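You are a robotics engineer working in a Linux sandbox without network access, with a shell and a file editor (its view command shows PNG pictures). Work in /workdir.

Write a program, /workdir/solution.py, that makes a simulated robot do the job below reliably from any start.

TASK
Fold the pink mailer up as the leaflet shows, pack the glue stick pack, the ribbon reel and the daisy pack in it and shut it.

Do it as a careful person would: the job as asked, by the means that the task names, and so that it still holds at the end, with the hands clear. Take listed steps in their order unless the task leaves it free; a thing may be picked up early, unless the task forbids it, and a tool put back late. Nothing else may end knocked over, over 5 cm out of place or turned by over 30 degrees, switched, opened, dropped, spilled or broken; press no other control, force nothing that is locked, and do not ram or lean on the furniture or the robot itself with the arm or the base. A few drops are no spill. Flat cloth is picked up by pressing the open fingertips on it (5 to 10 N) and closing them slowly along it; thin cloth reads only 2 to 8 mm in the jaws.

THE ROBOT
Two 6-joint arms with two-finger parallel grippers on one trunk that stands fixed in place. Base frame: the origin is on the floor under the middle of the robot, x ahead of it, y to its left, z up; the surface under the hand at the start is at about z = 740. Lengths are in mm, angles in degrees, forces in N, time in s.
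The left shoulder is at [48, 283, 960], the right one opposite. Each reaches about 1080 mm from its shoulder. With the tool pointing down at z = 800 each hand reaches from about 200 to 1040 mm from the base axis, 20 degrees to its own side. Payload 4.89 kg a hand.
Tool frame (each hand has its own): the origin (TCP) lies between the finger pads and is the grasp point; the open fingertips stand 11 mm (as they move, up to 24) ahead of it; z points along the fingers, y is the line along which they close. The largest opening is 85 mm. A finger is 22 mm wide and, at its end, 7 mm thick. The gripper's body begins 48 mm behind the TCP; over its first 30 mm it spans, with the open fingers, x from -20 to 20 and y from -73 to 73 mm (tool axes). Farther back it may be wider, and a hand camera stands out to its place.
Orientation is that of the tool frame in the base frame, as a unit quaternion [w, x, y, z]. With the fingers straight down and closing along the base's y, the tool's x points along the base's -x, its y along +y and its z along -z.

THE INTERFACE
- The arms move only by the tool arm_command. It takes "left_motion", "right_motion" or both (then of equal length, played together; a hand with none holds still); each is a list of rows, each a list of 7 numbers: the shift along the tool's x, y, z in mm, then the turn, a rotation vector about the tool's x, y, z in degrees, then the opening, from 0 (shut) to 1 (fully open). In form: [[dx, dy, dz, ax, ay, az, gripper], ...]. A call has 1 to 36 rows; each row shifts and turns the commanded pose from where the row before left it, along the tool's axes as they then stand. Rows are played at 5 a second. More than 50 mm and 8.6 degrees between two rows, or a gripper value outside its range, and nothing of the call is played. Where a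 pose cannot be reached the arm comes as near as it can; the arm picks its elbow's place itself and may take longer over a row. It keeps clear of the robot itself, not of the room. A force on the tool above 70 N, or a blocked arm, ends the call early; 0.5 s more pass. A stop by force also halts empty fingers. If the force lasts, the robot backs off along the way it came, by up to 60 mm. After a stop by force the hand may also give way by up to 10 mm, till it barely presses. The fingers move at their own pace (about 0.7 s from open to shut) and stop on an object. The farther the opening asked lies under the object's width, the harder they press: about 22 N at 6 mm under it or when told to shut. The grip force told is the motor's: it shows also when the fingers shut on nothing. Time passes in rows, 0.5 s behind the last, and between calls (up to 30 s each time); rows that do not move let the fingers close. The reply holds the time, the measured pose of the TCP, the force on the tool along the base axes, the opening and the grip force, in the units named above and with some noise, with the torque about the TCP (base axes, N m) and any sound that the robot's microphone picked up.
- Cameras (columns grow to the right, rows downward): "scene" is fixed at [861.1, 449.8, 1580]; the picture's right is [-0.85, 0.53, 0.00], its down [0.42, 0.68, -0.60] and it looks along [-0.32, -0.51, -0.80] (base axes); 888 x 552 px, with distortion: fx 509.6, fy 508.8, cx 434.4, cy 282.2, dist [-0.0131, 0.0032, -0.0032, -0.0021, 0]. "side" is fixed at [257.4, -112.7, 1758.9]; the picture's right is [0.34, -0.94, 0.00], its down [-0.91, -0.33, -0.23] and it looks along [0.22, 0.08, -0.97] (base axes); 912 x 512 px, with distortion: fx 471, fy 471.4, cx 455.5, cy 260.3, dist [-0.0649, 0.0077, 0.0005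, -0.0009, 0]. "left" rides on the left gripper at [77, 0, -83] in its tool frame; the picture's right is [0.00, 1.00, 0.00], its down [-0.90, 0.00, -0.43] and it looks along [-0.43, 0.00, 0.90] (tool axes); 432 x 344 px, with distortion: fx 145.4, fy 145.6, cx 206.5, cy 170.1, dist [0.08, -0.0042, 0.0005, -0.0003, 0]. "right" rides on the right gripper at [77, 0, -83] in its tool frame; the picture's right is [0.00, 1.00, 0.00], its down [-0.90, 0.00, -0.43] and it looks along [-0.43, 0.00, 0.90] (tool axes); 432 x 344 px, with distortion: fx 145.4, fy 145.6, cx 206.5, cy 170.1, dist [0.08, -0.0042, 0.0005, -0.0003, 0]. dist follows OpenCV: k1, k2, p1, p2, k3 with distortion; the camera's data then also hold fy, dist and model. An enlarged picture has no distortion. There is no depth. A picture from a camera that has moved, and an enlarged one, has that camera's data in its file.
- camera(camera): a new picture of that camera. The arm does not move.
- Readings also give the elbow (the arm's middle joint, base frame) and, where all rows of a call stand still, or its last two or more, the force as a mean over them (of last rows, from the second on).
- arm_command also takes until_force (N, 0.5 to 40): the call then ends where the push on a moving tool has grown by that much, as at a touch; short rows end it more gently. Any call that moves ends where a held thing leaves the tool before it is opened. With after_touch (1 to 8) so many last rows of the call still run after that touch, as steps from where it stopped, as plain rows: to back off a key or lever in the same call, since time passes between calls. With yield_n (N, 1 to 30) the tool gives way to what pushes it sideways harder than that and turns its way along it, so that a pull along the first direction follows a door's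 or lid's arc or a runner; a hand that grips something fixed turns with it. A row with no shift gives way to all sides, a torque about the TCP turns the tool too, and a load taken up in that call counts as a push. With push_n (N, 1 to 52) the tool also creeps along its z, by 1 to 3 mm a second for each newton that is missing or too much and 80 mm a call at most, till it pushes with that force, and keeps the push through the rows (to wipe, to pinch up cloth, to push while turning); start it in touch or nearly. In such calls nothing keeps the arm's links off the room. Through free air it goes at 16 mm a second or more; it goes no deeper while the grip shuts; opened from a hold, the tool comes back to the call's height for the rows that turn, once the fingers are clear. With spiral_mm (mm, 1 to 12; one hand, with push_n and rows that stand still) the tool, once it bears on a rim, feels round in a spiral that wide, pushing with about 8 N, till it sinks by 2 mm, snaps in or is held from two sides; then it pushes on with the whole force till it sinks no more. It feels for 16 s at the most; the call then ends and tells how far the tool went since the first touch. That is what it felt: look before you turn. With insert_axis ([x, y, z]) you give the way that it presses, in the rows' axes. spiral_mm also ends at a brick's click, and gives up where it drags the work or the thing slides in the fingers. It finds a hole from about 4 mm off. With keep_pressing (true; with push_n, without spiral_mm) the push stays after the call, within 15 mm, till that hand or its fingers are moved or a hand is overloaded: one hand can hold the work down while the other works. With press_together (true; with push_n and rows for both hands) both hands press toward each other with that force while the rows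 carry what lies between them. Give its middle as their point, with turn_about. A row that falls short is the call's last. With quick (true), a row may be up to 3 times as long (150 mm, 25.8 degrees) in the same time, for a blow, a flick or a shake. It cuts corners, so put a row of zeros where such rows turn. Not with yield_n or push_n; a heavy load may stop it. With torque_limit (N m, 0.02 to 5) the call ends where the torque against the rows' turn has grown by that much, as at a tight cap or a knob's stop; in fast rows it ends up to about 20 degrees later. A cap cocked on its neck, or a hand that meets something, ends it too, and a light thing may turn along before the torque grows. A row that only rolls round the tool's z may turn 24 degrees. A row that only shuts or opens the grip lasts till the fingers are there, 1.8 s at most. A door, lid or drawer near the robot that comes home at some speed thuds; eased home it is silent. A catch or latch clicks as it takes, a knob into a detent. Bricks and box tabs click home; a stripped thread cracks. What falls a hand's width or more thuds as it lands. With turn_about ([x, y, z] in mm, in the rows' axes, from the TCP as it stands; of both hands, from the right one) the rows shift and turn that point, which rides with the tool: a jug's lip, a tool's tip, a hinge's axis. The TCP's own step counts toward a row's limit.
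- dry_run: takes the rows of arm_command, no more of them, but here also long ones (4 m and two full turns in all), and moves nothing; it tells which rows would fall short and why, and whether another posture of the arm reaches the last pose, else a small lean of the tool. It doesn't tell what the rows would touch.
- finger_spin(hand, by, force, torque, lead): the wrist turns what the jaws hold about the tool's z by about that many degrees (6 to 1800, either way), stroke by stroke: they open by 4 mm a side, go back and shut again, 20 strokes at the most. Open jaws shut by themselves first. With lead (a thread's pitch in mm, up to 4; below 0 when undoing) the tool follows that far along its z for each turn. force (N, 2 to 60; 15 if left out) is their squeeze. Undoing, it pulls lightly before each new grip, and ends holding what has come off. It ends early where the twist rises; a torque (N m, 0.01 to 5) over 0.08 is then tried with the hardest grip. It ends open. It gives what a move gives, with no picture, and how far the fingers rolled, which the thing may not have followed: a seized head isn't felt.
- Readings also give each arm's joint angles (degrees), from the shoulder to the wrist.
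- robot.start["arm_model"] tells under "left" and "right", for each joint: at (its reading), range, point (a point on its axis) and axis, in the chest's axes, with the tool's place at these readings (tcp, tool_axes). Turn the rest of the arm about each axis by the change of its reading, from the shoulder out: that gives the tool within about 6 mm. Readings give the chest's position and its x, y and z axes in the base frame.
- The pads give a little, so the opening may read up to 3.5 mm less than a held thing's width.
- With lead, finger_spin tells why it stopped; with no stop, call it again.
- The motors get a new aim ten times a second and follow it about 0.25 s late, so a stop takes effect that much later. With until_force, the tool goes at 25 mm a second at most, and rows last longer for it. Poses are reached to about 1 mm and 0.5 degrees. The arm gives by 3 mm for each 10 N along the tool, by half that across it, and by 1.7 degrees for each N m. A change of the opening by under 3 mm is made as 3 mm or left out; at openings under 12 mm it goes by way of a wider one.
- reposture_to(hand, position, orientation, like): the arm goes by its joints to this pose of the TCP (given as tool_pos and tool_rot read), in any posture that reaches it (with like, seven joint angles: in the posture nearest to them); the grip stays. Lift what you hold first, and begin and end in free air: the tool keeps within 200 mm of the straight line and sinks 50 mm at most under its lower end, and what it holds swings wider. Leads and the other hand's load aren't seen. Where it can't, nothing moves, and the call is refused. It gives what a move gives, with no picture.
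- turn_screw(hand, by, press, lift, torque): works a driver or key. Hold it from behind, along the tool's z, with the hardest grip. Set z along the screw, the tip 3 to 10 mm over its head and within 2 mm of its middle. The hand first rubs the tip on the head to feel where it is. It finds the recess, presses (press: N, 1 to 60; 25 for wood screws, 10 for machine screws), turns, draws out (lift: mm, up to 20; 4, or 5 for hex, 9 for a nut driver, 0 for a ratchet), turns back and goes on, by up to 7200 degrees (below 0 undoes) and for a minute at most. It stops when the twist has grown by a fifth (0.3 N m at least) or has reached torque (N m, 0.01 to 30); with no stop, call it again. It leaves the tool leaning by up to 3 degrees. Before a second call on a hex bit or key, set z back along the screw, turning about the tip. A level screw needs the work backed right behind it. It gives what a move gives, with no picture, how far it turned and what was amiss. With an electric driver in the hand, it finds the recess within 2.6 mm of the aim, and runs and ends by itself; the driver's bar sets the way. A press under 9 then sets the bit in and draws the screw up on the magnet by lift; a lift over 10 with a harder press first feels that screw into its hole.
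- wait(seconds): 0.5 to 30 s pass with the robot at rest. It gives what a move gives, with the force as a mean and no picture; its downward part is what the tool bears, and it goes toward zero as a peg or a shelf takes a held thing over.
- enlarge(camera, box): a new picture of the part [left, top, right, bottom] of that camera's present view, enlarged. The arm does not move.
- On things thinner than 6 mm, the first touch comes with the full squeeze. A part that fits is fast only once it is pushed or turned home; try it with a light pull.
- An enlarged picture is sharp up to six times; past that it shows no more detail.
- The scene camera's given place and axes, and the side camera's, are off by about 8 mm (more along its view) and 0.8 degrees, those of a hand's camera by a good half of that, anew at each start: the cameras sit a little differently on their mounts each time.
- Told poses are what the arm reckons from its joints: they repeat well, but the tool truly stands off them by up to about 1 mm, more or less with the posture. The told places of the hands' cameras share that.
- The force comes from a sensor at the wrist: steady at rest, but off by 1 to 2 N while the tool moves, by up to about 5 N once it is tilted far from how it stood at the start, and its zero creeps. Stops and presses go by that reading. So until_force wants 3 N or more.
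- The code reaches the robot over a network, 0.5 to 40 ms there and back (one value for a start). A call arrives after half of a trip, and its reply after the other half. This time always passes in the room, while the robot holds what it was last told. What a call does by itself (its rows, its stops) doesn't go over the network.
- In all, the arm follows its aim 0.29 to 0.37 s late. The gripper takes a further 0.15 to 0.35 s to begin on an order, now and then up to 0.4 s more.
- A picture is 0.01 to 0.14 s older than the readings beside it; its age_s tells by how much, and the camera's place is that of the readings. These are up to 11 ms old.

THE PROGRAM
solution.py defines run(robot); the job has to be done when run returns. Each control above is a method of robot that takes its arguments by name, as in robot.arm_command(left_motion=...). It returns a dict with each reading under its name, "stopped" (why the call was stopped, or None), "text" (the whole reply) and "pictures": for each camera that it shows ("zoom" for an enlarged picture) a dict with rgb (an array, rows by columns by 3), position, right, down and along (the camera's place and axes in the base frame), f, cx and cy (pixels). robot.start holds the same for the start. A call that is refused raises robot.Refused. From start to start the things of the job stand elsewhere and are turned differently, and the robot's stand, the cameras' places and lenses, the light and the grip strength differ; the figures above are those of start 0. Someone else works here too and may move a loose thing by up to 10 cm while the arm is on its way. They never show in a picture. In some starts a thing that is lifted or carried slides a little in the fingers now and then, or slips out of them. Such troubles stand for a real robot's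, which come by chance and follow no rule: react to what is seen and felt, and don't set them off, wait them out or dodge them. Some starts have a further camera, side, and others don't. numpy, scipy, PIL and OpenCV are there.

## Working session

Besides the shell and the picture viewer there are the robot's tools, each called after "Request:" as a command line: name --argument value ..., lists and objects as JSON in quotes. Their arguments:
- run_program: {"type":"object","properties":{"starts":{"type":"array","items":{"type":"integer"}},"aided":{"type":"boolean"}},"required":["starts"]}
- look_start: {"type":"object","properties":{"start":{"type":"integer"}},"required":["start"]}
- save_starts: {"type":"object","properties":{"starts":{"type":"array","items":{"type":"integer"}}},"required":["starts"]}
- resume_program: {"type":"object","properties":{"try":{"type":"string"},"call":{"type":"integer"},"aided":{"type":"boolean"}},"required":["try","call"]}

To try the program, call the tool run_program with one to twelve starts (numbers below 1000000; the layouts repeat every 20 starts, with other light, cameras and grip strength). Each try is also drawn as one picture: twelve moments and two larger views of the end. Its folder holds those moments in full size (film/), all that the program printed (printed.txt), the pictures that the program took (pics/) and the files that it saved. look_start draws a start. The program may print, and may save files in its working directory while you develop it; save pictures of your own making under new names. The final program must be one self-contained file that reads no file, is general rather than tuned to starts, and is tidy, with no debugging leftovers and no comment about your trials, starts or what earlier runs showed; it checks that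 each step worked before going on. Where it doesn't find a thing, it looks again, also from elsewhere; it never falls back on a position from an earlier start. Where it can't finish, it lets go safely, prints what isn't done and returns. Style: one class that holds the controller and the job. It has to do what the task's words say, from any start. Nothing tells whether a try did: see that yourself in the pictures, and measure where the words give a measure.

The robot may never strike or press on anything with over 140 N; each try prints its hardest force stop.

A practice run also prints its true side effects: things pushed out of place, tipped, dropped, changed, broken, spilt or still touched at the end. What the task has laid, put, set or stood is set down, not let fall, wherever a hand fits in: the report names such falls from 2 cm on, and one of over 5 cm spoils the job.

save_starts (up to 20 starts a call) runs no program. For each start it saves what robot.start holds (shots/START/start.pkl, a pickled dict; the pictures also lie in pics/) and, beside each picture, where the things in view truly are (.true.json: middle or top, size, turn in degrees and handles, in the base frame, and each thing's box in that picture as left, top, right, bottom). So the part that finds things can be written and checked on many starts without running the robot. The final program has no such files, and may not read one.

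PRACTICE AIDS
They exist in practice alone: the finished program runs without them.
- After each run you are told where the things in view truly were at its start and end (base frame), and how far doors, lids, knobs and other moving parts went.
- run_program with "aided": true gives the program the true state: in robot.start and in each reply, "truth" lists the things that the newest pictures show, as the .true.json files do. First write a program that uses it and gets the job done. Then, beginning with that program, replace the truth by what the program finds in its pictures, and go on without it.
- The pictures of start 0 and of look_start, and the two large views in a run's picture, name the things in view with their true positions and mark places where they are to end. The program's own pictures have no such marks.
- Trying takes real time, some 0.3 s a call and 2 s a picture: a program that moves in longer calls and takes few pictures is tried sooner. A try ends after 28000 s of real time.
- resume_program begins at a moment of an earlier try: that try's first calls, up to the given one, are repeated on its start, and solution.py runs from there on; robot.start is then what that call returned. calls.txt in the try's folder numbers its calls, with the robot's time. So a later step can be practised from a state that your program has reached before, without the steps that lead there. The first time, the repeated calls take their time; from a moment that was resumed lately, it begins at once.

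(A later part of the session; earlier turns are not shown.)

```bash
cd /workdir; ls; wc -l src/*.py; cat build.sh sm.sh ed.py; cat src/a_geo.py
```

```text
__pycache__
arms.py
build.sh
d1.txt
d2.txt
dry.py
dry2.py
dry3.py
ed.py
exp.py
last.sh
layouts.json
lib.py
mk.sh
mkres.py
model.py
mont.py
old_solution_exp.py
old_steps.py
pics
runs
shots
sm.sh
solution.py
src
src_044
start0
steps.py
t1.py
t2.py
tmp.png
tools.py
v
vt.py
  212 src/a_geo.py
  198 src/b_vis.py
   59 src/c_goods.py
  143 src/d_ctl.py
  690 src/e_job.py
    4 src/f_run.py
   18 src/x_collect.py
   15 src/x_res.py
   76 src/z_dev.py
 1415 total
#!/bin/bash
# build.sh final | dev [extra]
cd /workdir/src
if [ "$1" = final ]; then cat a_geo.py b_vis.py c_goods.py d_ctl.py e_job.py f_run.py > ../solution.py
else cat a_geo.py b_vis.py $(ls c_goods.py 2>/dev/null) d_ctl.py $(ls e_job.py 2>/dev/null) z_dev.py ${2:-f_run.py} > ../solution.py; fi
cd ..; python3 -m py_compile solution.py && wc -l solution.py
#!/bin/bash
# summary of a batch: sm.sh 049
for d in /workdir/runs/$1*; do echo "== $(basename $d) $(grep END $d/log.txt)"; grep -E "PRINT|left the tool|FAIL|limit|blocked|thud|SIGHT.*False|crack" $d/log.txt | grep -v "The mailer is folded" | cut -c1-${2:-170}; grep -E "LOC" $d/log.txt | awk '{for(i=1;i<=NF;i++) if($i=="agree" && ($(i+2)<0.92 || $(i+1)<250)) print "   low", $(i+2), $(i+1), $2}'; grep -E "LOC shut" $d/log.txt | tail -1 | cut -c1-130; done
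def sub(f,a,b,n=1):
    s=open(f'/workdir/src/{f}').read(); assert s.count(a)>=1,(f,a); assert n==0 or s.count(a)==n,(f,a,s.count(a)); open(f'/workdir/src/{f}','w').write(s.replace(a,b))
def method(name,new,f='e_job.py'):
    """replace a whole method"""
    import re
    s=open(f'/workdir/src/{f}').read(); a=s.index(f'    def {name}(')
    m=re.search(r'\n\n    (def |# ---)',s[a:]); b=a+m.start()+1 if m else len(s)
    open(f'/workdir/src/{f}','w').write(s[:a]+new.strip('\n')+'\n'+s[b:])
"""Folds the pink mailer, packs the three goods into it and shuts it.

Mailer frame: the origin is on the table under the middle of the base panel, X runs along the
base's length, Y toward the lid and Z up.  A pose is (x, y, yaw) in the robot's base frame.
Lengths are in mm, angles in degrees.
"""
import re
from functools import partial

import cv2
import numpy as np
from scipy.optimize import least_squares
from scipy.spatial import cKDTree
from scipy.spatial.transform import Rotation

X, Y, Z = np.eye(3)
TABLE = 740.0
SIDE = {"left": 1, "right": -1}
OTHER = {"left": "right", "right": "left"}
STROKE = 85.0
FIRST_JOINT = np.array([60.0, 420.0])      # of the left arm; the right one mirrors it
GOODS = {"glue stick pack": (105, 46, 16), "ribbon reel": (52, 52, 18), "daisy pack": (55, 55, 18)}
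PACKED = {"glue stick pack": (0, 0, 12), "ribbon reel": (-35, 0, 19), "daisy pack": (33, 0, 19)}
GRIP_HEIGHT = 7.0                          # of the fingertips over a thing's underside
UPRIGHT_REACH = 860.0                      # from the first joint, with the fingers straight down
LID_HINGE = np.array([0, 56.5, 64.5])
LID_LENGTH = 109.6
CREASE_RANGES = {"front": (-8, 100), "back": (-8, 106), "outer": (-8, 100),
                 "lid": (-48, 94), "flap": (-8, 100), "wing": (-8, 100)}
AROUND = ((1, 0), (0, 1), (-1, 0), (0, -1))


# ---------------------------------------------------------------- geometry

def sin(angle):
    return np.sin(np.radians(angle))


def cos(angle):
    return np.cos(np.radians(angle))


def wrap(angle):
    return (angle + 180) % 360 - 180


def unit(v):
    return np.asarray(v, float) / np.linalg.norm(v)


def rot(axis, angle):
    return Rotation.from_rotvec(unit(axis) * np.radians(angle)).as_matrix()


def frame(z, x):
    """Tool axes with the fingers along z and the camera toward x."""
    z = unit(z)
    x = unit(x - z * (x @ z))
    return np.column_stack([x, np.cross(z, x), z])


def lean(toward, angle, camera):
    """Tool axes for fingers that point down, with the body leaning toward a level direction."""
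    return frame(-Z * cos(angle) - unit(toward) * sin(angle), camera)


def finger_reach(opening):
    """How far the fingertips stand ahead of the TCP."""
    def swing(half):
        return np.sqrt(57.15 ** 2 - (half - 5.1) ** 2)
    return 11 + 0.95 * (swing(STROKE * opening / 2) - swing(STROKE / 2))


def against(point, normal, axes, half=5.0):
    """Where the shut fingertips' middle is when they just touch a plane from its normal's side."""
    return point + normal * (11 * abs(normal @ axes[:, 0]) + half * abs(normal @ axes[:, 1]))


def unrolled(hand, position, z):
    """Tool axes at a TCP position and finger direction with the last joint at zero."""
    w = (position - 242 * z)[:2] - FIRST_JOINT * [1, SIDE[hand]]
    a = np.arctan2(w[1], w[0]) + SIDE[hand] * np.arcsin(min(1, 134 / np.linalg.norm(w)))
    return frame(z, np.cross([-np.sin(a), np.cos(a), 0], z))


def roll_of(hand, position, axes):
    local = unrolled(hand, position, axes[:, 2]).T @ axes
    return np.degrees(np.arctan2(local[1, 0], local[0, 0]))


def steps_between(start, end, step, turn):
    angle = np.degrees(Rotation.from_matrix(start[1].T @ end[1]).magnitude())
    return int(np.ceil(max(np.linalg.norm(end[0] - start[0]) / step, angle / turn, 1)))


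def straight(start, end, count):
    """Waypoints in even steps from one waypoint to another."""
    turn = Rotation.from_matrix(start[1].T @ end[1]).as_rotvec()
    return [(start[0] + (end[0] - start[0]) * t, start[1] @ Rotation.from_rotvec(turn * t).as_matrix(), end[2])
            for t in np.arange(1, count + 1) / count]


def swung(hand, start, end):
    """Waypoints from one waypoint to another that roll the way the last joint allows."""
    first, last = roll_of(hand, *start[:2]), roll_of(hand, *end[:2])
    angle = abs(last - first) + np.degrees(np.arccos(np.clip(start[1][:, 2] @ end[1][:, 2], -1, 1)))
    count = int(np.ceil(max(np.linalg.norm(end[0] - start[0]) / 45, angle / 7.5, 1)))
    path = []
    for t in np.arange(1, count + 1) / count:
        position = start[0] + (end[0] - start[0]) * t
        axes = unrolled(hand, position, unit(start[1][:, 2] * (1 - t) + end[1][:, 2] * t))
        path.append((position, axes @ rot(Z, first + (last - first) * t), end[2]))
    return path


def command_rows(start, path):
    """The rows of arm_command that lead from one waypoint through others."""
    return [[float(v) for v in (*(a[1].T @ (b[0] - a[0])),
                                *Rotation.from_matrix(a[1].T @ b[1]).as_rotvec(degrees=True), b[2])]
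            for a, b in zip([start] + path, path)]


def place(pose, points):
    """Points of the mailer's frame in the base frame."""
    return np.asarray(points, float) @ rot(Z, pose[2]).T + [pose[0], pose[1], TABLE]


def poses_between(start, end):
    """Poses that take the mailer from one pose to another, turning about the blank's middle."""
    turn = wrap(end[2] - start[2])
    a, b = place(start, 60 * Y), place(end, 60 * Y)
    count = int(max(abs(turn) / 6, np.linalg.norm(b - a) / 25)) + 1
    poses = []
    for t in np.arange(1, count + 1) / count:
        yaw = start[2] + turn * t
        poses.append(np.r_[(a + (b - a) * t - rot(Z, yaw) @ (60 * Y))[:2], yaw])
    return poses


def stretch(hand, point):
    """Level distance of a point from the hand's first joint."""
    return np.linalg.norm(np.asarray(point)[..., :2] - FIRST_JOINT * [1, SIDE[hand]], axis=-1)


def along_lid(angle):
    """Direction from hinge to free edge of a panel that is turned forward from upright."""
    return np.array([0, -sin(angle), cos(angle)])


# ---------------------------------------------------------------- the mailer's panels

def mailer_panels():
    """For each panel: parent, a point and the axis of its crease, and its outline when flat."""
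    def mirrored(half):
        return half + [(-x, y) for x, y in half[::-1]]

    notch = [(10 * cos(a), -119.4 + 10 * sin(a)) for a in (75, 45, 20, 0)]
    panels = {
        "base": (None, None, None, mirrored([(98.3, -56.5), (98.3, 56.5)])),
        "front": ("base", (0, -56.5), -X, mirrored(notch + [(95, -119.4), (95, -56.5)])),
        "back": ("base", (0, 56.5), X, mirrored([(95, 56.5), (95, 119.4)])),
        "lid": ("back", (0, 119.4), X, mirrored([(87, 119.4), (87, 229)])),
        "flap": ("lid", (0, 229), X, mirrored([(82.5, 229), (82.5, 268), (76, 280), (64, 286)]))}
    ear = [(95, 59), (147, 59), (147, 102), (122, 116), (95, 117)]
    wing = [(87, 122), (101, 124), (121, 139.5), (134.5, 157), (140.6, 172), (140.6, 204), (87, 223)]
    sides = {
        "front ear": ("front", 95, [(x, -y) for x, y in ear]),
        "back ear": ("back", 95, ear),
        "outer": ("base", 98.3, [(98.3, -58), (161.3, -58), (161.3, 58), (98.3, 58)]),
        "top": ("{} outer", 161.3, [(161.3, -55), (168, -55), (168, 55), (161.3, 55)]),
        "inner": ("{} top", 168, [(168, -54), (229, -51), (229, 51), (168, 54)]),
        "wing": ("lid", 87, wing)}
    for hand, sign in SIDE.items():
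        for name, (parent, crease, outline) in sides.items():
            panels[f"{hand} {name}"] = (parent.format(hand), (-sign * crease, 0), sign * Y,
                                        [(-sign * x, y) for x, y in outline])
    return panels


def rim(outline, spacing):
    """Points along a polygon, with the outward normals there."""
    corners = np.array(outline, float)
    following = np.roll(corners, -1, 0)
    way = np.sign(np.sum(corners[:, 0] * following[:, 1] - corners[:, 1] * following[:, 0]))
    points, normals = [], []
    for a, b in zip(corners, following):
        count = max(1, round(np.linalg.norm(b - a) / spacing))
        points += [a + (b - a) * (i + 0.5) / count for i in range(count)]
        normals += [way * unit([b[1] - a[1], a[0] - b[0]])] * count
    return np.array(points), np.array(normals)


PANELS = mailer_panels()
RIMS = {name: rim(panel[3], 6) for name, panel in PANELS.items()}
PANEL_ENDS = np.cumsum([len(points) for points, _ in RIMS.values()])[:-1]


def mailer_rims(angles):
    """Rim points of all panels at these crease angles, their outward and their face normals."""
    frames, points, outward, faces = {}, [], [], []
    for name, (parent, crease, axis, _) in PANELS.items():
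        turn, shift = np.eye(3), np.zeros(3)
        if parent:
            fold, centre = rot(axis, angles.get(name, 0)), np.array([*crease, 1.5])
            turn, shift = frames[parent]
            turn, shift = turn @ fold, shift + turn @ (centre - fold @ centre)
        frames[name] = turn, shift
        flat, normals = RIMS[name]
        points.append(flat @ turn[:, :2].T + 1.5 * turn[:, 2] + shift)
        outward.append(normals @ turn[:, :2].T)
        faces.append(np.tile(turn[:, 2], (len(flat), 1)))
    return np.vstack(points), np.vstack(outward), np.vstack(faces)
```

```bash
cd /workdir; cat src/b_vis.py src/c_goods.py
```

```text
# ---------------------------------------------------------------- pictures

def make_view(name, picture, mount, error):
    """A picture with its camera, and maps that tell card (+1) from wood (-1)."""
    view = {key: np.asarray(picture[key], float) for key in ("position", "right", "down", "along")}
    view.update(name=name, mount=mount, error=error, rgb=np.asarray(picture["rgb"], np.float32),
                focal=np.array([picture["f"], picture.get("fy", picture["f"])]),
                centre=np.array([picture["cx"], picture["cy"]]),
                dist=np.asarray(picture["dist"] if "dist" in picture else np.zeros(5), float))
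    r, g, b = np.moveaxis(np.log(cv2.GaussianBlur(view["rgb"], (0, 0), 0.6) + 8), 2, 0)
    lit = r > np.log(70)
    view["blue"] = b - g
    view["pale"] = (lit & (b - g > -0.15) & ((r - g > 0.13) | (r > np.log(240)))).astype(np.float32)
    view["wood"] = (lit & (g - b > np.maximum(0.17, 0.55 * (r - g))) & (r - g > 0.05)).astype(np.float32)
    view["card"] = (lit & (b - g > -0.1) & (r - g > 0.12 - 2 * np.maximum(0, b - g))) - view["wood"]
    return view


def camera_of(view, error=None):
    """The camera's place and axes, corrected by a shift and a turn on its mount."""
    error = view["error"] if error is None else error
    turn = Rotation.from_rotvec(view["mount"] @ np.radians(error[3:])).as_matrix()
    return (view["position"] + view["mount"] @ error[:3],
            turn @ np.column_stack([view["right"], view["down"], view["along"]]))


def project(view, points, error=None):
    """Pixels of points of the base frame, and whether each lies before the lens."""
    eye, axes = camera_of(view, error)
    local = (points - eye) @ axes
    x, y = np.moveaxis(local[..., :2] / np.maximum(local[..., 2:], 10), -1, 0)
    r2 = x * x + y * y
    ahead = (local[..., 2] > 10) & (r2 < 4)
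    shrink = np.sqrt(4 / np.maximum(r2, 4))
    x, y, r2 = x * shrink, y * shrink, np.minimum(r2, 4)
    k1, k2, p1, p2, k3 = view["dist"]
    radial = 1 + r2 * (k1 + r2 * (k2 + r2 * k3))
    bent = np.stack([x * radial + 2 * p1 * x * y + p2 * (r2 + 2 * x * x),
                     y * radial + p1 * (r2 + 2 * y * y) + 2 * p2 * x * y], -1)
    return bent * view["focal"] + view["centre"], ahead


def sample(image, pixels):
    """Values of an image at a two-dimensional array of pixels; zero outside it."""
    return cv2.remap(image, pixels.astype(np.float32), None, cv2.INTER_LINEAR)


def grid(xs, ys, height):
    """Level points at a height over the table, in rows along x and columns along y."""
    return np.stack([*np.meshgrid(xs, ys, indexing="ij"), np.full((len(xs), len(ys)), TABLE + height)], -1)


def from_above(view, key, points):
    """One of a view's maps as it looks on a level grid."""
    pixels, ahead = project(view, points)
    return sample(view[key], np.where(ahead[..., None], pixels, -9))


def facing(view, pose, rims, error=None):
    """The rims of the card's faces that are turned to the camera, in the base frame."""
    points, faces = place(pose, rims[0]), rims[2] @ rot(Z, pose[2]).T
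    toward = np.sum((view["position"] - points) * faces, 1, keepdims=True)
    return points + 1.5 * faces * np.tanh(toward / 10)


def silhouette(view, pose, rims):
    """Mask of the pixels that the mailer would cover."""
    mask = np.zeros(view["blue"].shape, np.uint8)
    pixels, _ = project(view, facing(view, pose, rims))
    for panel in np.split(np.round(pixels * 8).astype(np.int32), PANEL_ENDS):
        cv2.fillPoly(mask, [panel], 1, shift=3)
    return cv2.morphologyEx(mask, cv2.MORPH_CLOSE, np.ones((3, 3), np.uint8)).astype(np.float32)


def contour(view, pose, rims):
    """Which rim points lie on the silhouette's border: indices, pixels, normals, pixels per mm."""
    points, turn = facing(view, pose, rims), rot(Z, pose[2])
    pixels, ahead = project(view, points)
    tangent = project(view, points + np.cross(rims[2], rims[1]) @ turn.T)[0] - pixels
    normals = tangent[:, ::-1] * [1, -1] / (np.linalg.norm(tangent, axis=1, keepdims=True) + 1e-9)
    outward = project(view, points + rims[1] @ turn.T)[0] - pixels
    normals *= np.sign(np.sum(normals * outward, 1, keepdims=True))
    cover = sample(silhouette(view, pose, rims), pixels[:, None] + normals[:, None] * np.c_[[-3, 2.5, 5]])
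    index = np.flatnonzero(ahead & (cover[:, 0] > 0.9) & (cover[:, 1:].max(1) < 0.1))
    scale = view["focal"][0] / ((points[index] - view["position"]) @ view["along"])
    return index, pixels[index], normals[index], scale


def card_edges(view, pose, rims, reach):
    """Steps from card to wood within some mm of the border: indices, pixels, normals, pixels per mm."""
    index, pixels, normals, scale = contour(view, pose, rims)
    if not len(index):
        return index, pixels, normals, scale
    steps = np.arange(-20, 20.1, 0.5)
    line = pixels[:, None] + normals[:, None] * steps[:, None]
    blue, pale, wood = (sample(view[key], line) for key in ("blue", "pale", "wood"))
    inside, outside = np.roll(blue, 4, 1), np.roll(blue, -4, 1)
    level = blue - (inside + outside) / 2
    after = np.roll(level, -1, 1)
    crossing = ((level >= 0) & (after < 0) & (inside - outside > 0.12) & (np.roll(pale, 5, 1) > 0.7)
                & (np.roll(wood, -6, 1) > 0.7) & (abs(steps) <= np.clip(reach * scale, 1.5, 16)[:, None]))
    best = np.argmin(np.where(crossing, abs(steps), 99), 1)
    rows = np.flatnonzero(crossing.any(1))
    a, b = level[rows, best[rows]], after[rows, best[rows]]
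    found = pixels[rows] + normals[rows] * (steps[best[rows]] + 0.5 * a / (a - b))[:, None]
    return index[rows], found, normals[rows], scale[rows]


def search_mailer(views, pose, angles, span, turn):
    """The pose, within some mm and degrees of a guess, that best covers the card in the views."""
    rims = mailer_rims(angles)
    for step, turn_step in ((20, 10), (6, 3)):
        shifts = np.arange(-(span // step), span // step + 1) * step
        offsets = grid(shifts, shifts, -TABLE).reshape(-1, 1, 3)
        yaws = pose[2] + np.arange(-(turn // turn_step), turn // turn_step + 1) * turn_step
        scores = np.zeros((len(yaws), len(offsets)))
        for view in views:
            index = contour(view, pose, rims)[0][::2] if angles else FLAT_BORDER
            card = cv2.GaussianBlur(view["card"], (0, 0), 1.5)
            for i, yaw in enumerate(yaws if len(index) else []):
                for way in (-1, 1):
                    points = place([*pose[:2], yaw], rims[0][index] + way * (step / 2 + 3) * rims[1][index])
                    pixels, ahead = project(view, points + offsets)
                    scores[i] -= way * np.sum(sample(card, pixels) * ahead, 1)
        i, j = np.unravel_index(np.argmax(scores - 0.01 * np.linalg.norm(offsets[:, 0], axis=1)), scores.shape)
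        pose, span, turn = np.array([*(pose[:2] + offsets[j, 0, :2]), yaws[i]]), 18, 9
    return pose


def search_angle(views, pose, angles, name):
    """The angle of one crease at which the mailer best covers the card in the views."""
    def cover(angle):
        rims = mailer_rims({**angles, name: angle})
        return sum(np.sum(silhouette(view, pose, rims) * view["card"]) for view in views)
    low, high = CREASE_RANGES[name.split()[-1]]
    return max(range(low + 8, high - 2, 8), key=lambda angle: cover(angle) - abs(angle - angles.get(name, 0)))


def fit_mailer(views, pose, angles, creases=(), cameras=()):
    """Fits the pose, the named creases and the named cameras' mounts to the card's edges."""
    guess = np.r_[pose, [angles.get(name, 0) for name in creases], np.zeros(6 * len(cameras))]
    mounts = [[4.5] * 3 + [0.45] * 3 if name in SIDE else [9] * 3 + [0.8] * 3 for name in cameras]
    spread = np.r_[20, 20, 8, [12] * len(creases), np.ravel(mounts)]
    bounds = np.tile([-np.inf, np.inf], (len(guess), 1))
    for i, name in enumerate(creases):
        bounds[3 + i] = CREASE_RANGES[name.split()[-1]]

    def unpack(x):
        errors = dict(zip(cameras, x[3 + len(creases):].reshape(-1, 6)))
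        return x[:3], {**angles, **dict(zip(creases, x[3:]))}, errors

    def residuals(x):
        at, folds, errors = unpack(x)
        rims = mailer_rims(folds) if creases else start_rims
        parts = [0.5 * (x - guess) / spread]
        for view, (index, found, normals, _) in zip(views, edges):
            pixels, _ = project(view, facing(view, at, [r[index] for r in rims]), errors.get(view["name"]))
            parts.append(0.7 * np.sum((pixels - found) * normals, 1))
        return np.concatenate(parts)

    x = guess
    for reach in (18, 9, 4):
        start_rims = mailer_rims(unpack(x)[1])
        edges = [card_edges(view, x[:3], start_rims, reach) for view in views]
        x = least_squares(residuals, np.clip(x, bounds[:, 0] + 1, bounds[:, 1] - 1), bounds=bounds.T,
                          loss="cauchy", f_scale=reach / 6, x_scale=spread, max_nfev=12).x
        for view in views:
            view["error"] = unpack(x)[2].get(view["name"], view["error"])
    return unpack(x)[:2]


def agreement(views, pose, angles):
    """How many border points the views confirm, and their share of those that can be judged."""
    rims, confirmed, denied = mailer_rims(angles), 0, 0
    for view in views:
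        index, pixels, normals, scale = contour(view, pose, rims)
        if len(index):
            offsets = normals * (2.5 + 3 * scale)[:, None]
            pairs = np.stack([pixels - offsets, pixels + offsets])
            (inside, outside), colours = sample(view["card"], pairs), np.log(sample(view["rgb"], pairs) + 8)
            confirmed += np.sum((inside > 0.5) & (outside < -0.5))
            alike = (np.ptp(colours[0] - colours[1], axis=1) < 0.1) & (colours[..., 0].min(0) > np.log(128))
            more_card = (np.minimum(inside, outside) > 0.5) & alike
            denied += np.sum((inside < -0.5) | more_card)
    return confirmed, confirmed / max(1, confirmed + denied)


def flat_border():
    """Indices of rim points on the flat blank's outer border."""
    points, outward, _ = mailer_rims({})
    polygons = [np.float32(panel[3]) for panel in PANELS.values()]
    return np.flatnonzero([all(cv2.pointPolygonTest(polygon, tuple(p), False) < 0 for polygon in polygons)
                           for p in (points + 10 * outward)[:, :2]])[::3]


FLAT_BORDER = flat_border()


def top_outline(name):
    """Points round the top face of one of the goods, with their outward normals."""
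    a, b = np.array(GOODS[name][:2]) / 2
    if name == "ribbon reel":
        return rim([(a * cos(angle), b * sin(angle)) for angle in range(0, 360, 5)], 2)
    return rim([(a, b), (-a, b), (-a, -b), (a, -b)], 2)


def rim_on_table(name, pose):
    return top_outline(name)[0] @ rot(Z, pose[2])[:2, :2].T + pose[:2]


def spot(view, name, centre, span, cell):
    """How well, from 0 to 1, and in what pose a thing's top face is seen within some mm of a point."""
    xs, ys = (c + np.arange(-s - 70, s + 70, cell) for c, s in zip(centre, np.broadcast_to(span, 2)))
    points = grid(xs, ys, GOODS[name][2])
    r, g, b = np.moveaxis(np.log(cv2.GaussianBlur(from_above(view, "rgb", points), (0, 0), 1) + 8), 2, 0)
    slope = np.array(np.gradient(b, cell))
    slope /= np.sqrt(np.sum(slope ** 2, 0) + 0.015 ** 2)
    coloured = g - r > 0.1 if name == "glue stick pack" else (abs(g - r) < 0.17) & (g > np.log(80))
    size = int(30 / cell)
    likely = ((cv2.blur(np.float32(coloured), (size, size)) > 0.6)
              & (cv2.blur(from_above(view, "wood", points), (4 * size, 4 * size)) > 0.15))
    outline, normals = top_outline(name)
    yaws = {"ribbon reel": [0], "daisy pack": np.arange(0, 90, 2 * cell)}.get(name, np.arange(0, 180, 1.5 * cell))
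    best, reach = (0, None), int(60 / cell)
    for yaw in yaws if likely.any() else []:
        turn = rot(Z, yaw)[:2, :2]
        steps, inward = np.round(turn @ outline.T / cell).astype(int), -turn @ normals.T
        score = 0
        for axis in (0, 1):
            kernel = np.zeros((2 * reach + 1,) * 2, np.float32)
            np.add.at(kernel, tuple(steps + reach), inward[axis])
            score = score + (cv2.filter2D(slope[axis], -1, kernel) * likely)[reach:-reach, reach:-reach]
        i, j = np.add(np.unravel_index(np.argmax(score), score.shape), reach)
        quality = np.mean(np.sum(slope[:, i + steps[0], j + steps[1]] * inward, 0).clip(0) ** 4)
        if quality > best[0]:
            best = quality, np.array([xs[i], ys[j], yaw])
    return best


def table_top(views, pose):
    """The table's near edge, where the things at its far side begin, and points well within its free top."""
    points = grid(np.arange(200, 1200, 5), np.arange(-800, 800, 5), 0)
    free = np.max([from_above(view, "wood", points) for view in views if view["name"] in SIDE], 0) > 0.5
    free = free.astype(np.uint8)
    blank = (place(pose, mailer_rims({})[0]) - points[0, 0])[:, 1::-1] / 5
    cv2.fillConvexPoly(free, cv2.convexHull(np.round(blank).astype(np.int32)), 1)
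    free = cv2.morphologyEx(free, cv2.MORPH_OPEN, np.ones((7, 7), np.uint8))
    outline = max(cv2.findContours(free, cv2.RETR_EXTERNAL, cv2.CHAIN_APPROX_NONE)[0], key=cv2.contourArea)
    free = cv2.drawContours(np.zeros_like(free), [outline], 0, 1, cv2.FILLED)
    free = cv2.morphologyEx(free, cv2.MORPH_CLOSE, np.ones((19, 19), np.uint8))
    xs, ys = points[:, 0, 0], points[0, :, 1]
    near = np.percentile(xs[np.argmax(free[:, abs(ys) < 400], 0)], 60)
    far = np.percentile(xs[::-1][np.argmax(free[::-1, abs(ys) < 250], 0)], 10)
    inner = (5 * cv2.distanceTransform(free, cv2.DIST_L2, 5) > 75) & (points[..., 0] < far - 60)
    return near, far, points[::3, ::3][inner[::3, ::3]][:, :2]
```

```bash
cd /workdir; cat src/d_ctl.py src/f_run.py src/z_dev.py
```

```text
class MailerJob:
    """The controller of both arms and the job.

    A waypoint is (TCP position, tool axes, opening) in the base frame.  A step that fails
    raises RuntimeError.
    """

    def __init__(self, robot):
        self.robot = robot
        self.reading = robot.start
        self.aim = {hand: (*self.measured(hand), min(1.0, self.width(hand) / STROKE)) for hand in SIDE}
        self.crept = set()
        self.clicks = 0
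        self.errors = {name: np.zeros(6) for name in robot.start["pictures"]}
        self.pose = np.array([620.0, 0.0, 0.0])
        self.angles = {}
        self.goods = {}
        self.near = self.far = self.free = None
        self.holder = self.helper = None
        self.carried = None

    # ------------------------------------------------------------ readings

    def listen(self, reply):
        self.clicks += str(reply.get("heard", "")).count("click")
        return reply

    def take(self, reply):
        self.reading = self.listen(reply)
        return reply

    def measured(self, hand):
        w, *xyz = self.reading[f"{hand}_tool_rot"]
        return np.array(self.reading[f"{hand}_tool_pos"], float), Rotation.from_quat([*xyz, w]).as_matrix()

    def width(self, hand):
        return self.reading[f"{hand}_width"]

    def force(self, hand):
        return np.array(self.reading.get(f"{hand}_mean force", self.reading[f"{hand}_contact_force"]), float)

    def local(self, point):
        """A point of the base frame in the mailer's frame."""
        return (point - place(self.pose, [0, 0, 0])) @ rot(Z, self.pose[2])

    def tip(self, hand, offset=0):
        """Where the fingertips are, in the mailer's frame."""
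        position, axes = self.measured(hand)
        return self.local(position + axes @ (finger_reach(self.width(hand) / STROKE) * Z + offset))

    # ------------------------------------------------------------ motion

    def at(self, tip, axes, opening=0.0, offset=0):
        """The waypoint for a place of the fingertips and tool axes in the mailer's frame."""
        axes = rot(Z, self.pose[2]) @ axes
        return place(self.pose, tip) - axes @ (finger_reach(opening) * Z + offset), axes, opening

    def shifted(self, hand, shift=0, back=0, opening=None):
        """The hand's aim, shifted in the base frame and drawn back along the fingers."""
        position, axes, now = self.aim[hand]
        return position + shift - back * axes[:, 2], axes, now if opening is None else opening

    def parked(self, hand):
        return np.array([450, 380 * SIDE[hand], 1000.0]), lean(SIDE[hand] * Y, 22, -X), 0.0

    def resync(self, hand):
        self.aim[hand] = (*self.measured(hand), self.aim[hand][2])
        self.crept.discard(hand)

    def move(self, paths, step=40, turn=8, hold=0, **options):
        """Takes hands in straight lines through their waypoints, then holds still for some rows."""
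        paths = {hand: path if isinstance(path, list) else [path] for hand, path in paths.items()}
        rows = {hand: [self.aim[hand]] for hand in paths}
        for i in range(max(map(len, paths.values()))):
            legs = {hand: (rows[hand][-1], path[min(i, len(path) - 1)]) for hand, path in paths.items()}
            count = max(steps_between(*leg, step, turn) for leg in legs.values())
            for hand, leg in legs.items():
                rows[hand] += straight(*leg, count)
        hold = max(hold, any(hand in self.crept for hand in paths))
        rows = {hand: path[1:] + path[-1:] * hold for hand, path in rows.items()}
        done = self.play({hand: path[:36] for hand, path in rows.items()}, options)
        rest = {hand: path[done:] for hand, path in rows.items() if done is not None and path[done:]}
        if rest:
            self.move(rest, 49.5, 8.55, **options)

    def play(self, rows, options):
        """One arm_command.  Gives the number of rows played, or None after a touch that was asked for."""
        motions = {f"{hand}_motion": command_rows(self.aim[hand], path) for hand, path in rows.items()}
        reply = self.take(self.robot.arm_command(**motions, **options))
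        count = len(next(iter(rows.values())))
        stopped = reply["stopped"] or next((key for key in reply if "out of reach" in key), None)
        if stopped:
            row = re.search(r"row (\d+)", stopped)
            count = min(count, int(row.group(1))) if row else count
        self.aim.update({hand: path[count - 1] for hand, path in rows.items()})
        if stopped:
            for hand in SIDE:
                self.resync(hand)
            if "held thing left" in stopped:
                return count - 1
            if "until_force" in options and "as much as was asked" in stopped:
                return None
            raise RuntimeError(stopped)
        for hand in rows:
            if "push_n" in options:
                position, axes = self.measured(hand)
                give = axes @ (self.force(hand) @ axes * [0.22, 0.22, 0.33])
                self.aim[hand] = position - give, axes, self.aim[hand][2]
                self.crept.add(hand)
            elif hand in self.crept and np.linalg.norm(self.force(hand)) < 2.5:
                self.resync(hand)
        return count

    def travel(self, paths):
        """Like move, for long ways that end in free air."""
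        routes = {}
        for hand, path in paths.items():
            path = path if isinstance(path, list) else [path]
            routes[hand] = [p for leg in zip([self.aim[hand]] + path, path) for p in swung(hand, *leg)]
        self.move(routes, 49, 8.5, 2)
        for hand in paths:
            if np.linalg.norm(self.force(hand)) < 6:
                self.resync(hand)

    def press(self, hand, force, way=-Z, rows=5, **options):
        """Creeps along a direction of the mailer's frame until the hand pushes with this force."""
        axis = self.aim[hand][1].T @ rot(Z, self.pose[2]) @ unit(way)
        self.play({hand: [self.aim[hand]] * (rows + 1)}, dict(options, push_n=force, insert_axis=axis.tolist()))

    def wait(self, seconds):
        self.take(self.robot.wait(seconds=seconds))

    # ------------------------------------------------------------ looking

    def view(self, name, picture=None):
        picture = picture or self.listen(self.robot.camera(camera=name))["pictures"][name]
        mount = self.measured(name)[1] if name in SIDE else np.eye(3)
        return make_view(name, picture, mount, self.errors[name])

    def look(self):
        return [self.view(name) for name in self.errors]


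def run(robot):
    MailerJob(robot).run()


import sys as _sys, time as _time, json as _json, pickle as _pickle
np.set_printoptions(suppress=True, precision=1, linewidth=200)
_log = open("log.txt", "w")
def log(*a):
    _log.write(" ".join(str(x) for x in a) + "\n"); _log.flush()
_print = print
def print(*a):
    log("PRINT", *a); _print(*a)
_Job = MailerJob
def _ab(n): return "".join(w[0] for w in n.split()).upper()
class MailerJob(_Job):
    def __init__(s, robot):
        s.th = {}; s.n = 0; s.was = {}; s.shots = []; s.first = None
        _Job.__init__(s, robot); s.upd(robot.start)
    def upd(s, r):
        for t in r.get("truth") or []:
            old = s.th.get(t["name"])
            if old and t["name"] in GOODS and np.linalg.norm(np.subtract(old["centre"], t["centre"])) > 15: log("     ~", t["name"], t["centre"], t.get("tilt"))
            s.th[t["name"]] = t
    def take(s, r):
        s.n += 1; s.upd(r)
        extra = {k: v for k, v in r.items() if not any(k.endswith(e) for e in ("tool_pos", "tool_rot", "_force", "mean force", "moment", "width", "angles", "elbow", "z of"))
                 and k not in ("t", "text", "pictures", "truth", "chest position", "chest axes", "stopped", "stops so far") and "still pressing" not in k and "hardest press" not in k}
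        if extra: log("     *", str(extra).replace("; the commanded pose is now the measured one", "")[:200])
        return _Job.take(s, r)
    def view(s, name, picture=None):
        if picture is None:
            r = s.listen(s.robot.camera(camera=name)); r.get("heard") and log("     * cam", r["heard"]); s.n += 1; s.upd(r); picture = r["pictures"][name]
        v = _Job.view(s, name, picture)
        s.shots.append(dict(n=s.n, name=name, mount=v["mount"], error=v["error"].copy(), pose=s.pose.copy(), angles=dict(s.angles), truth=dict(s.th), where=s.where()))
        _pickle.dump(s.shots, open("shots.pkl", "wb"))
        return v
    def where(s):
        f = _sys._getframe(1); o = []
        while f:
            n = f.f_code.co_name
            if n in _Job.__dict__ and n not in ("move", "play", "travel", "press", "take", "view", "look", "run", "__init__", "locate"): o.append(f"{n}:{f.f_lineno}")
            f = f.f_back
        return o[0] if o else ""
    def state(s):
        m = s.th.get("pink mailer")
        if not m: return ""
        c = s.local(np.array(m["centre"], float))
        now = {_ab(n[12:]): round(t["now"]) for n, t in s.th.items() if "now" in t}
        o = f" box {c[0]:.0f},{c[1]:.0f},{c[2]:.0f},{wrap(m['yaw'] - s.pose[2]):.0f}d" + (f",t{m['tilt']}" if m.get("tilt") else "")
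        o += "".join(f" {k}={v}" for k, v in sorted(now.items()) if abs(v - s.was.get(k, 0)) > 1)
        s.was.update({k: v for k, v in now.items() if abs(v - s.was.get(k, 0)) > 1})
        return o
    def play(s, rows, options):
        try:
            return _Job.play(s, rows, options)
        finally:
            f = lambda v: ",".join(f"{x:.0f}" for x in v); o = f"[{s.n}] {s.where()}"
            for h in rows:
                F = s.force(h) @ rot(Z, s.pose[2]); e = s.measured(h)[0] - s.aim[h][0]
                o += f" |{h[0]} {f(s.tip(h))}" + (f" F{f(F)}" if np.linalg.norm(F) > 3 else "") + (f" e{np.linalg.norm(e):.0f}" if np.linalg.norm(e) > 2 else "") + (f" w{s.width(h):.1f}" if s.width(h) > .5 else "")
            log(o + s.state())
    def locate(s, *creases, views=None):
        before = s.pose.copy(); views = views or s.look(); t0 = _time.process_time(); r = "FAIL"
        try:
            r = _Job.locate(s, *creases, views=views); return r
        finally:
            a = agreement(views, s.pose, s.angles); now = {_ab(n[12:]): round(t["now"]) for n, t in s.th.items() if "now" in t}
            log(f"  LOC {s.where()} moved {r if r == 'FAIL' else round(r, 1)} pose", s.pose, f"agree {a[0]} {a[1]:.2f}", {c: round(s.angles.get(c, 0)) for c in creases}, s.state(), f"{_time.process_time() - t0:.0f}s")
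    def sight(s, hand, name):
        r = _Job.sight(s, hand, name); t = s.th.get(name)
        log("  SIGHT", name, r, s.goods[name], t and (t["centre"], t["yaw"])); return r
    def survey(s):
        _Job.survey(s); log("  SURVEY", s.pose, s.near, s.far, s.goods, s.state())
    def run(s):
        t0 = _time.time()
        try: _Job.run(s)
        finally:
            log("END t", s.reading["t"], "real", round(_time.time() - t0))
```

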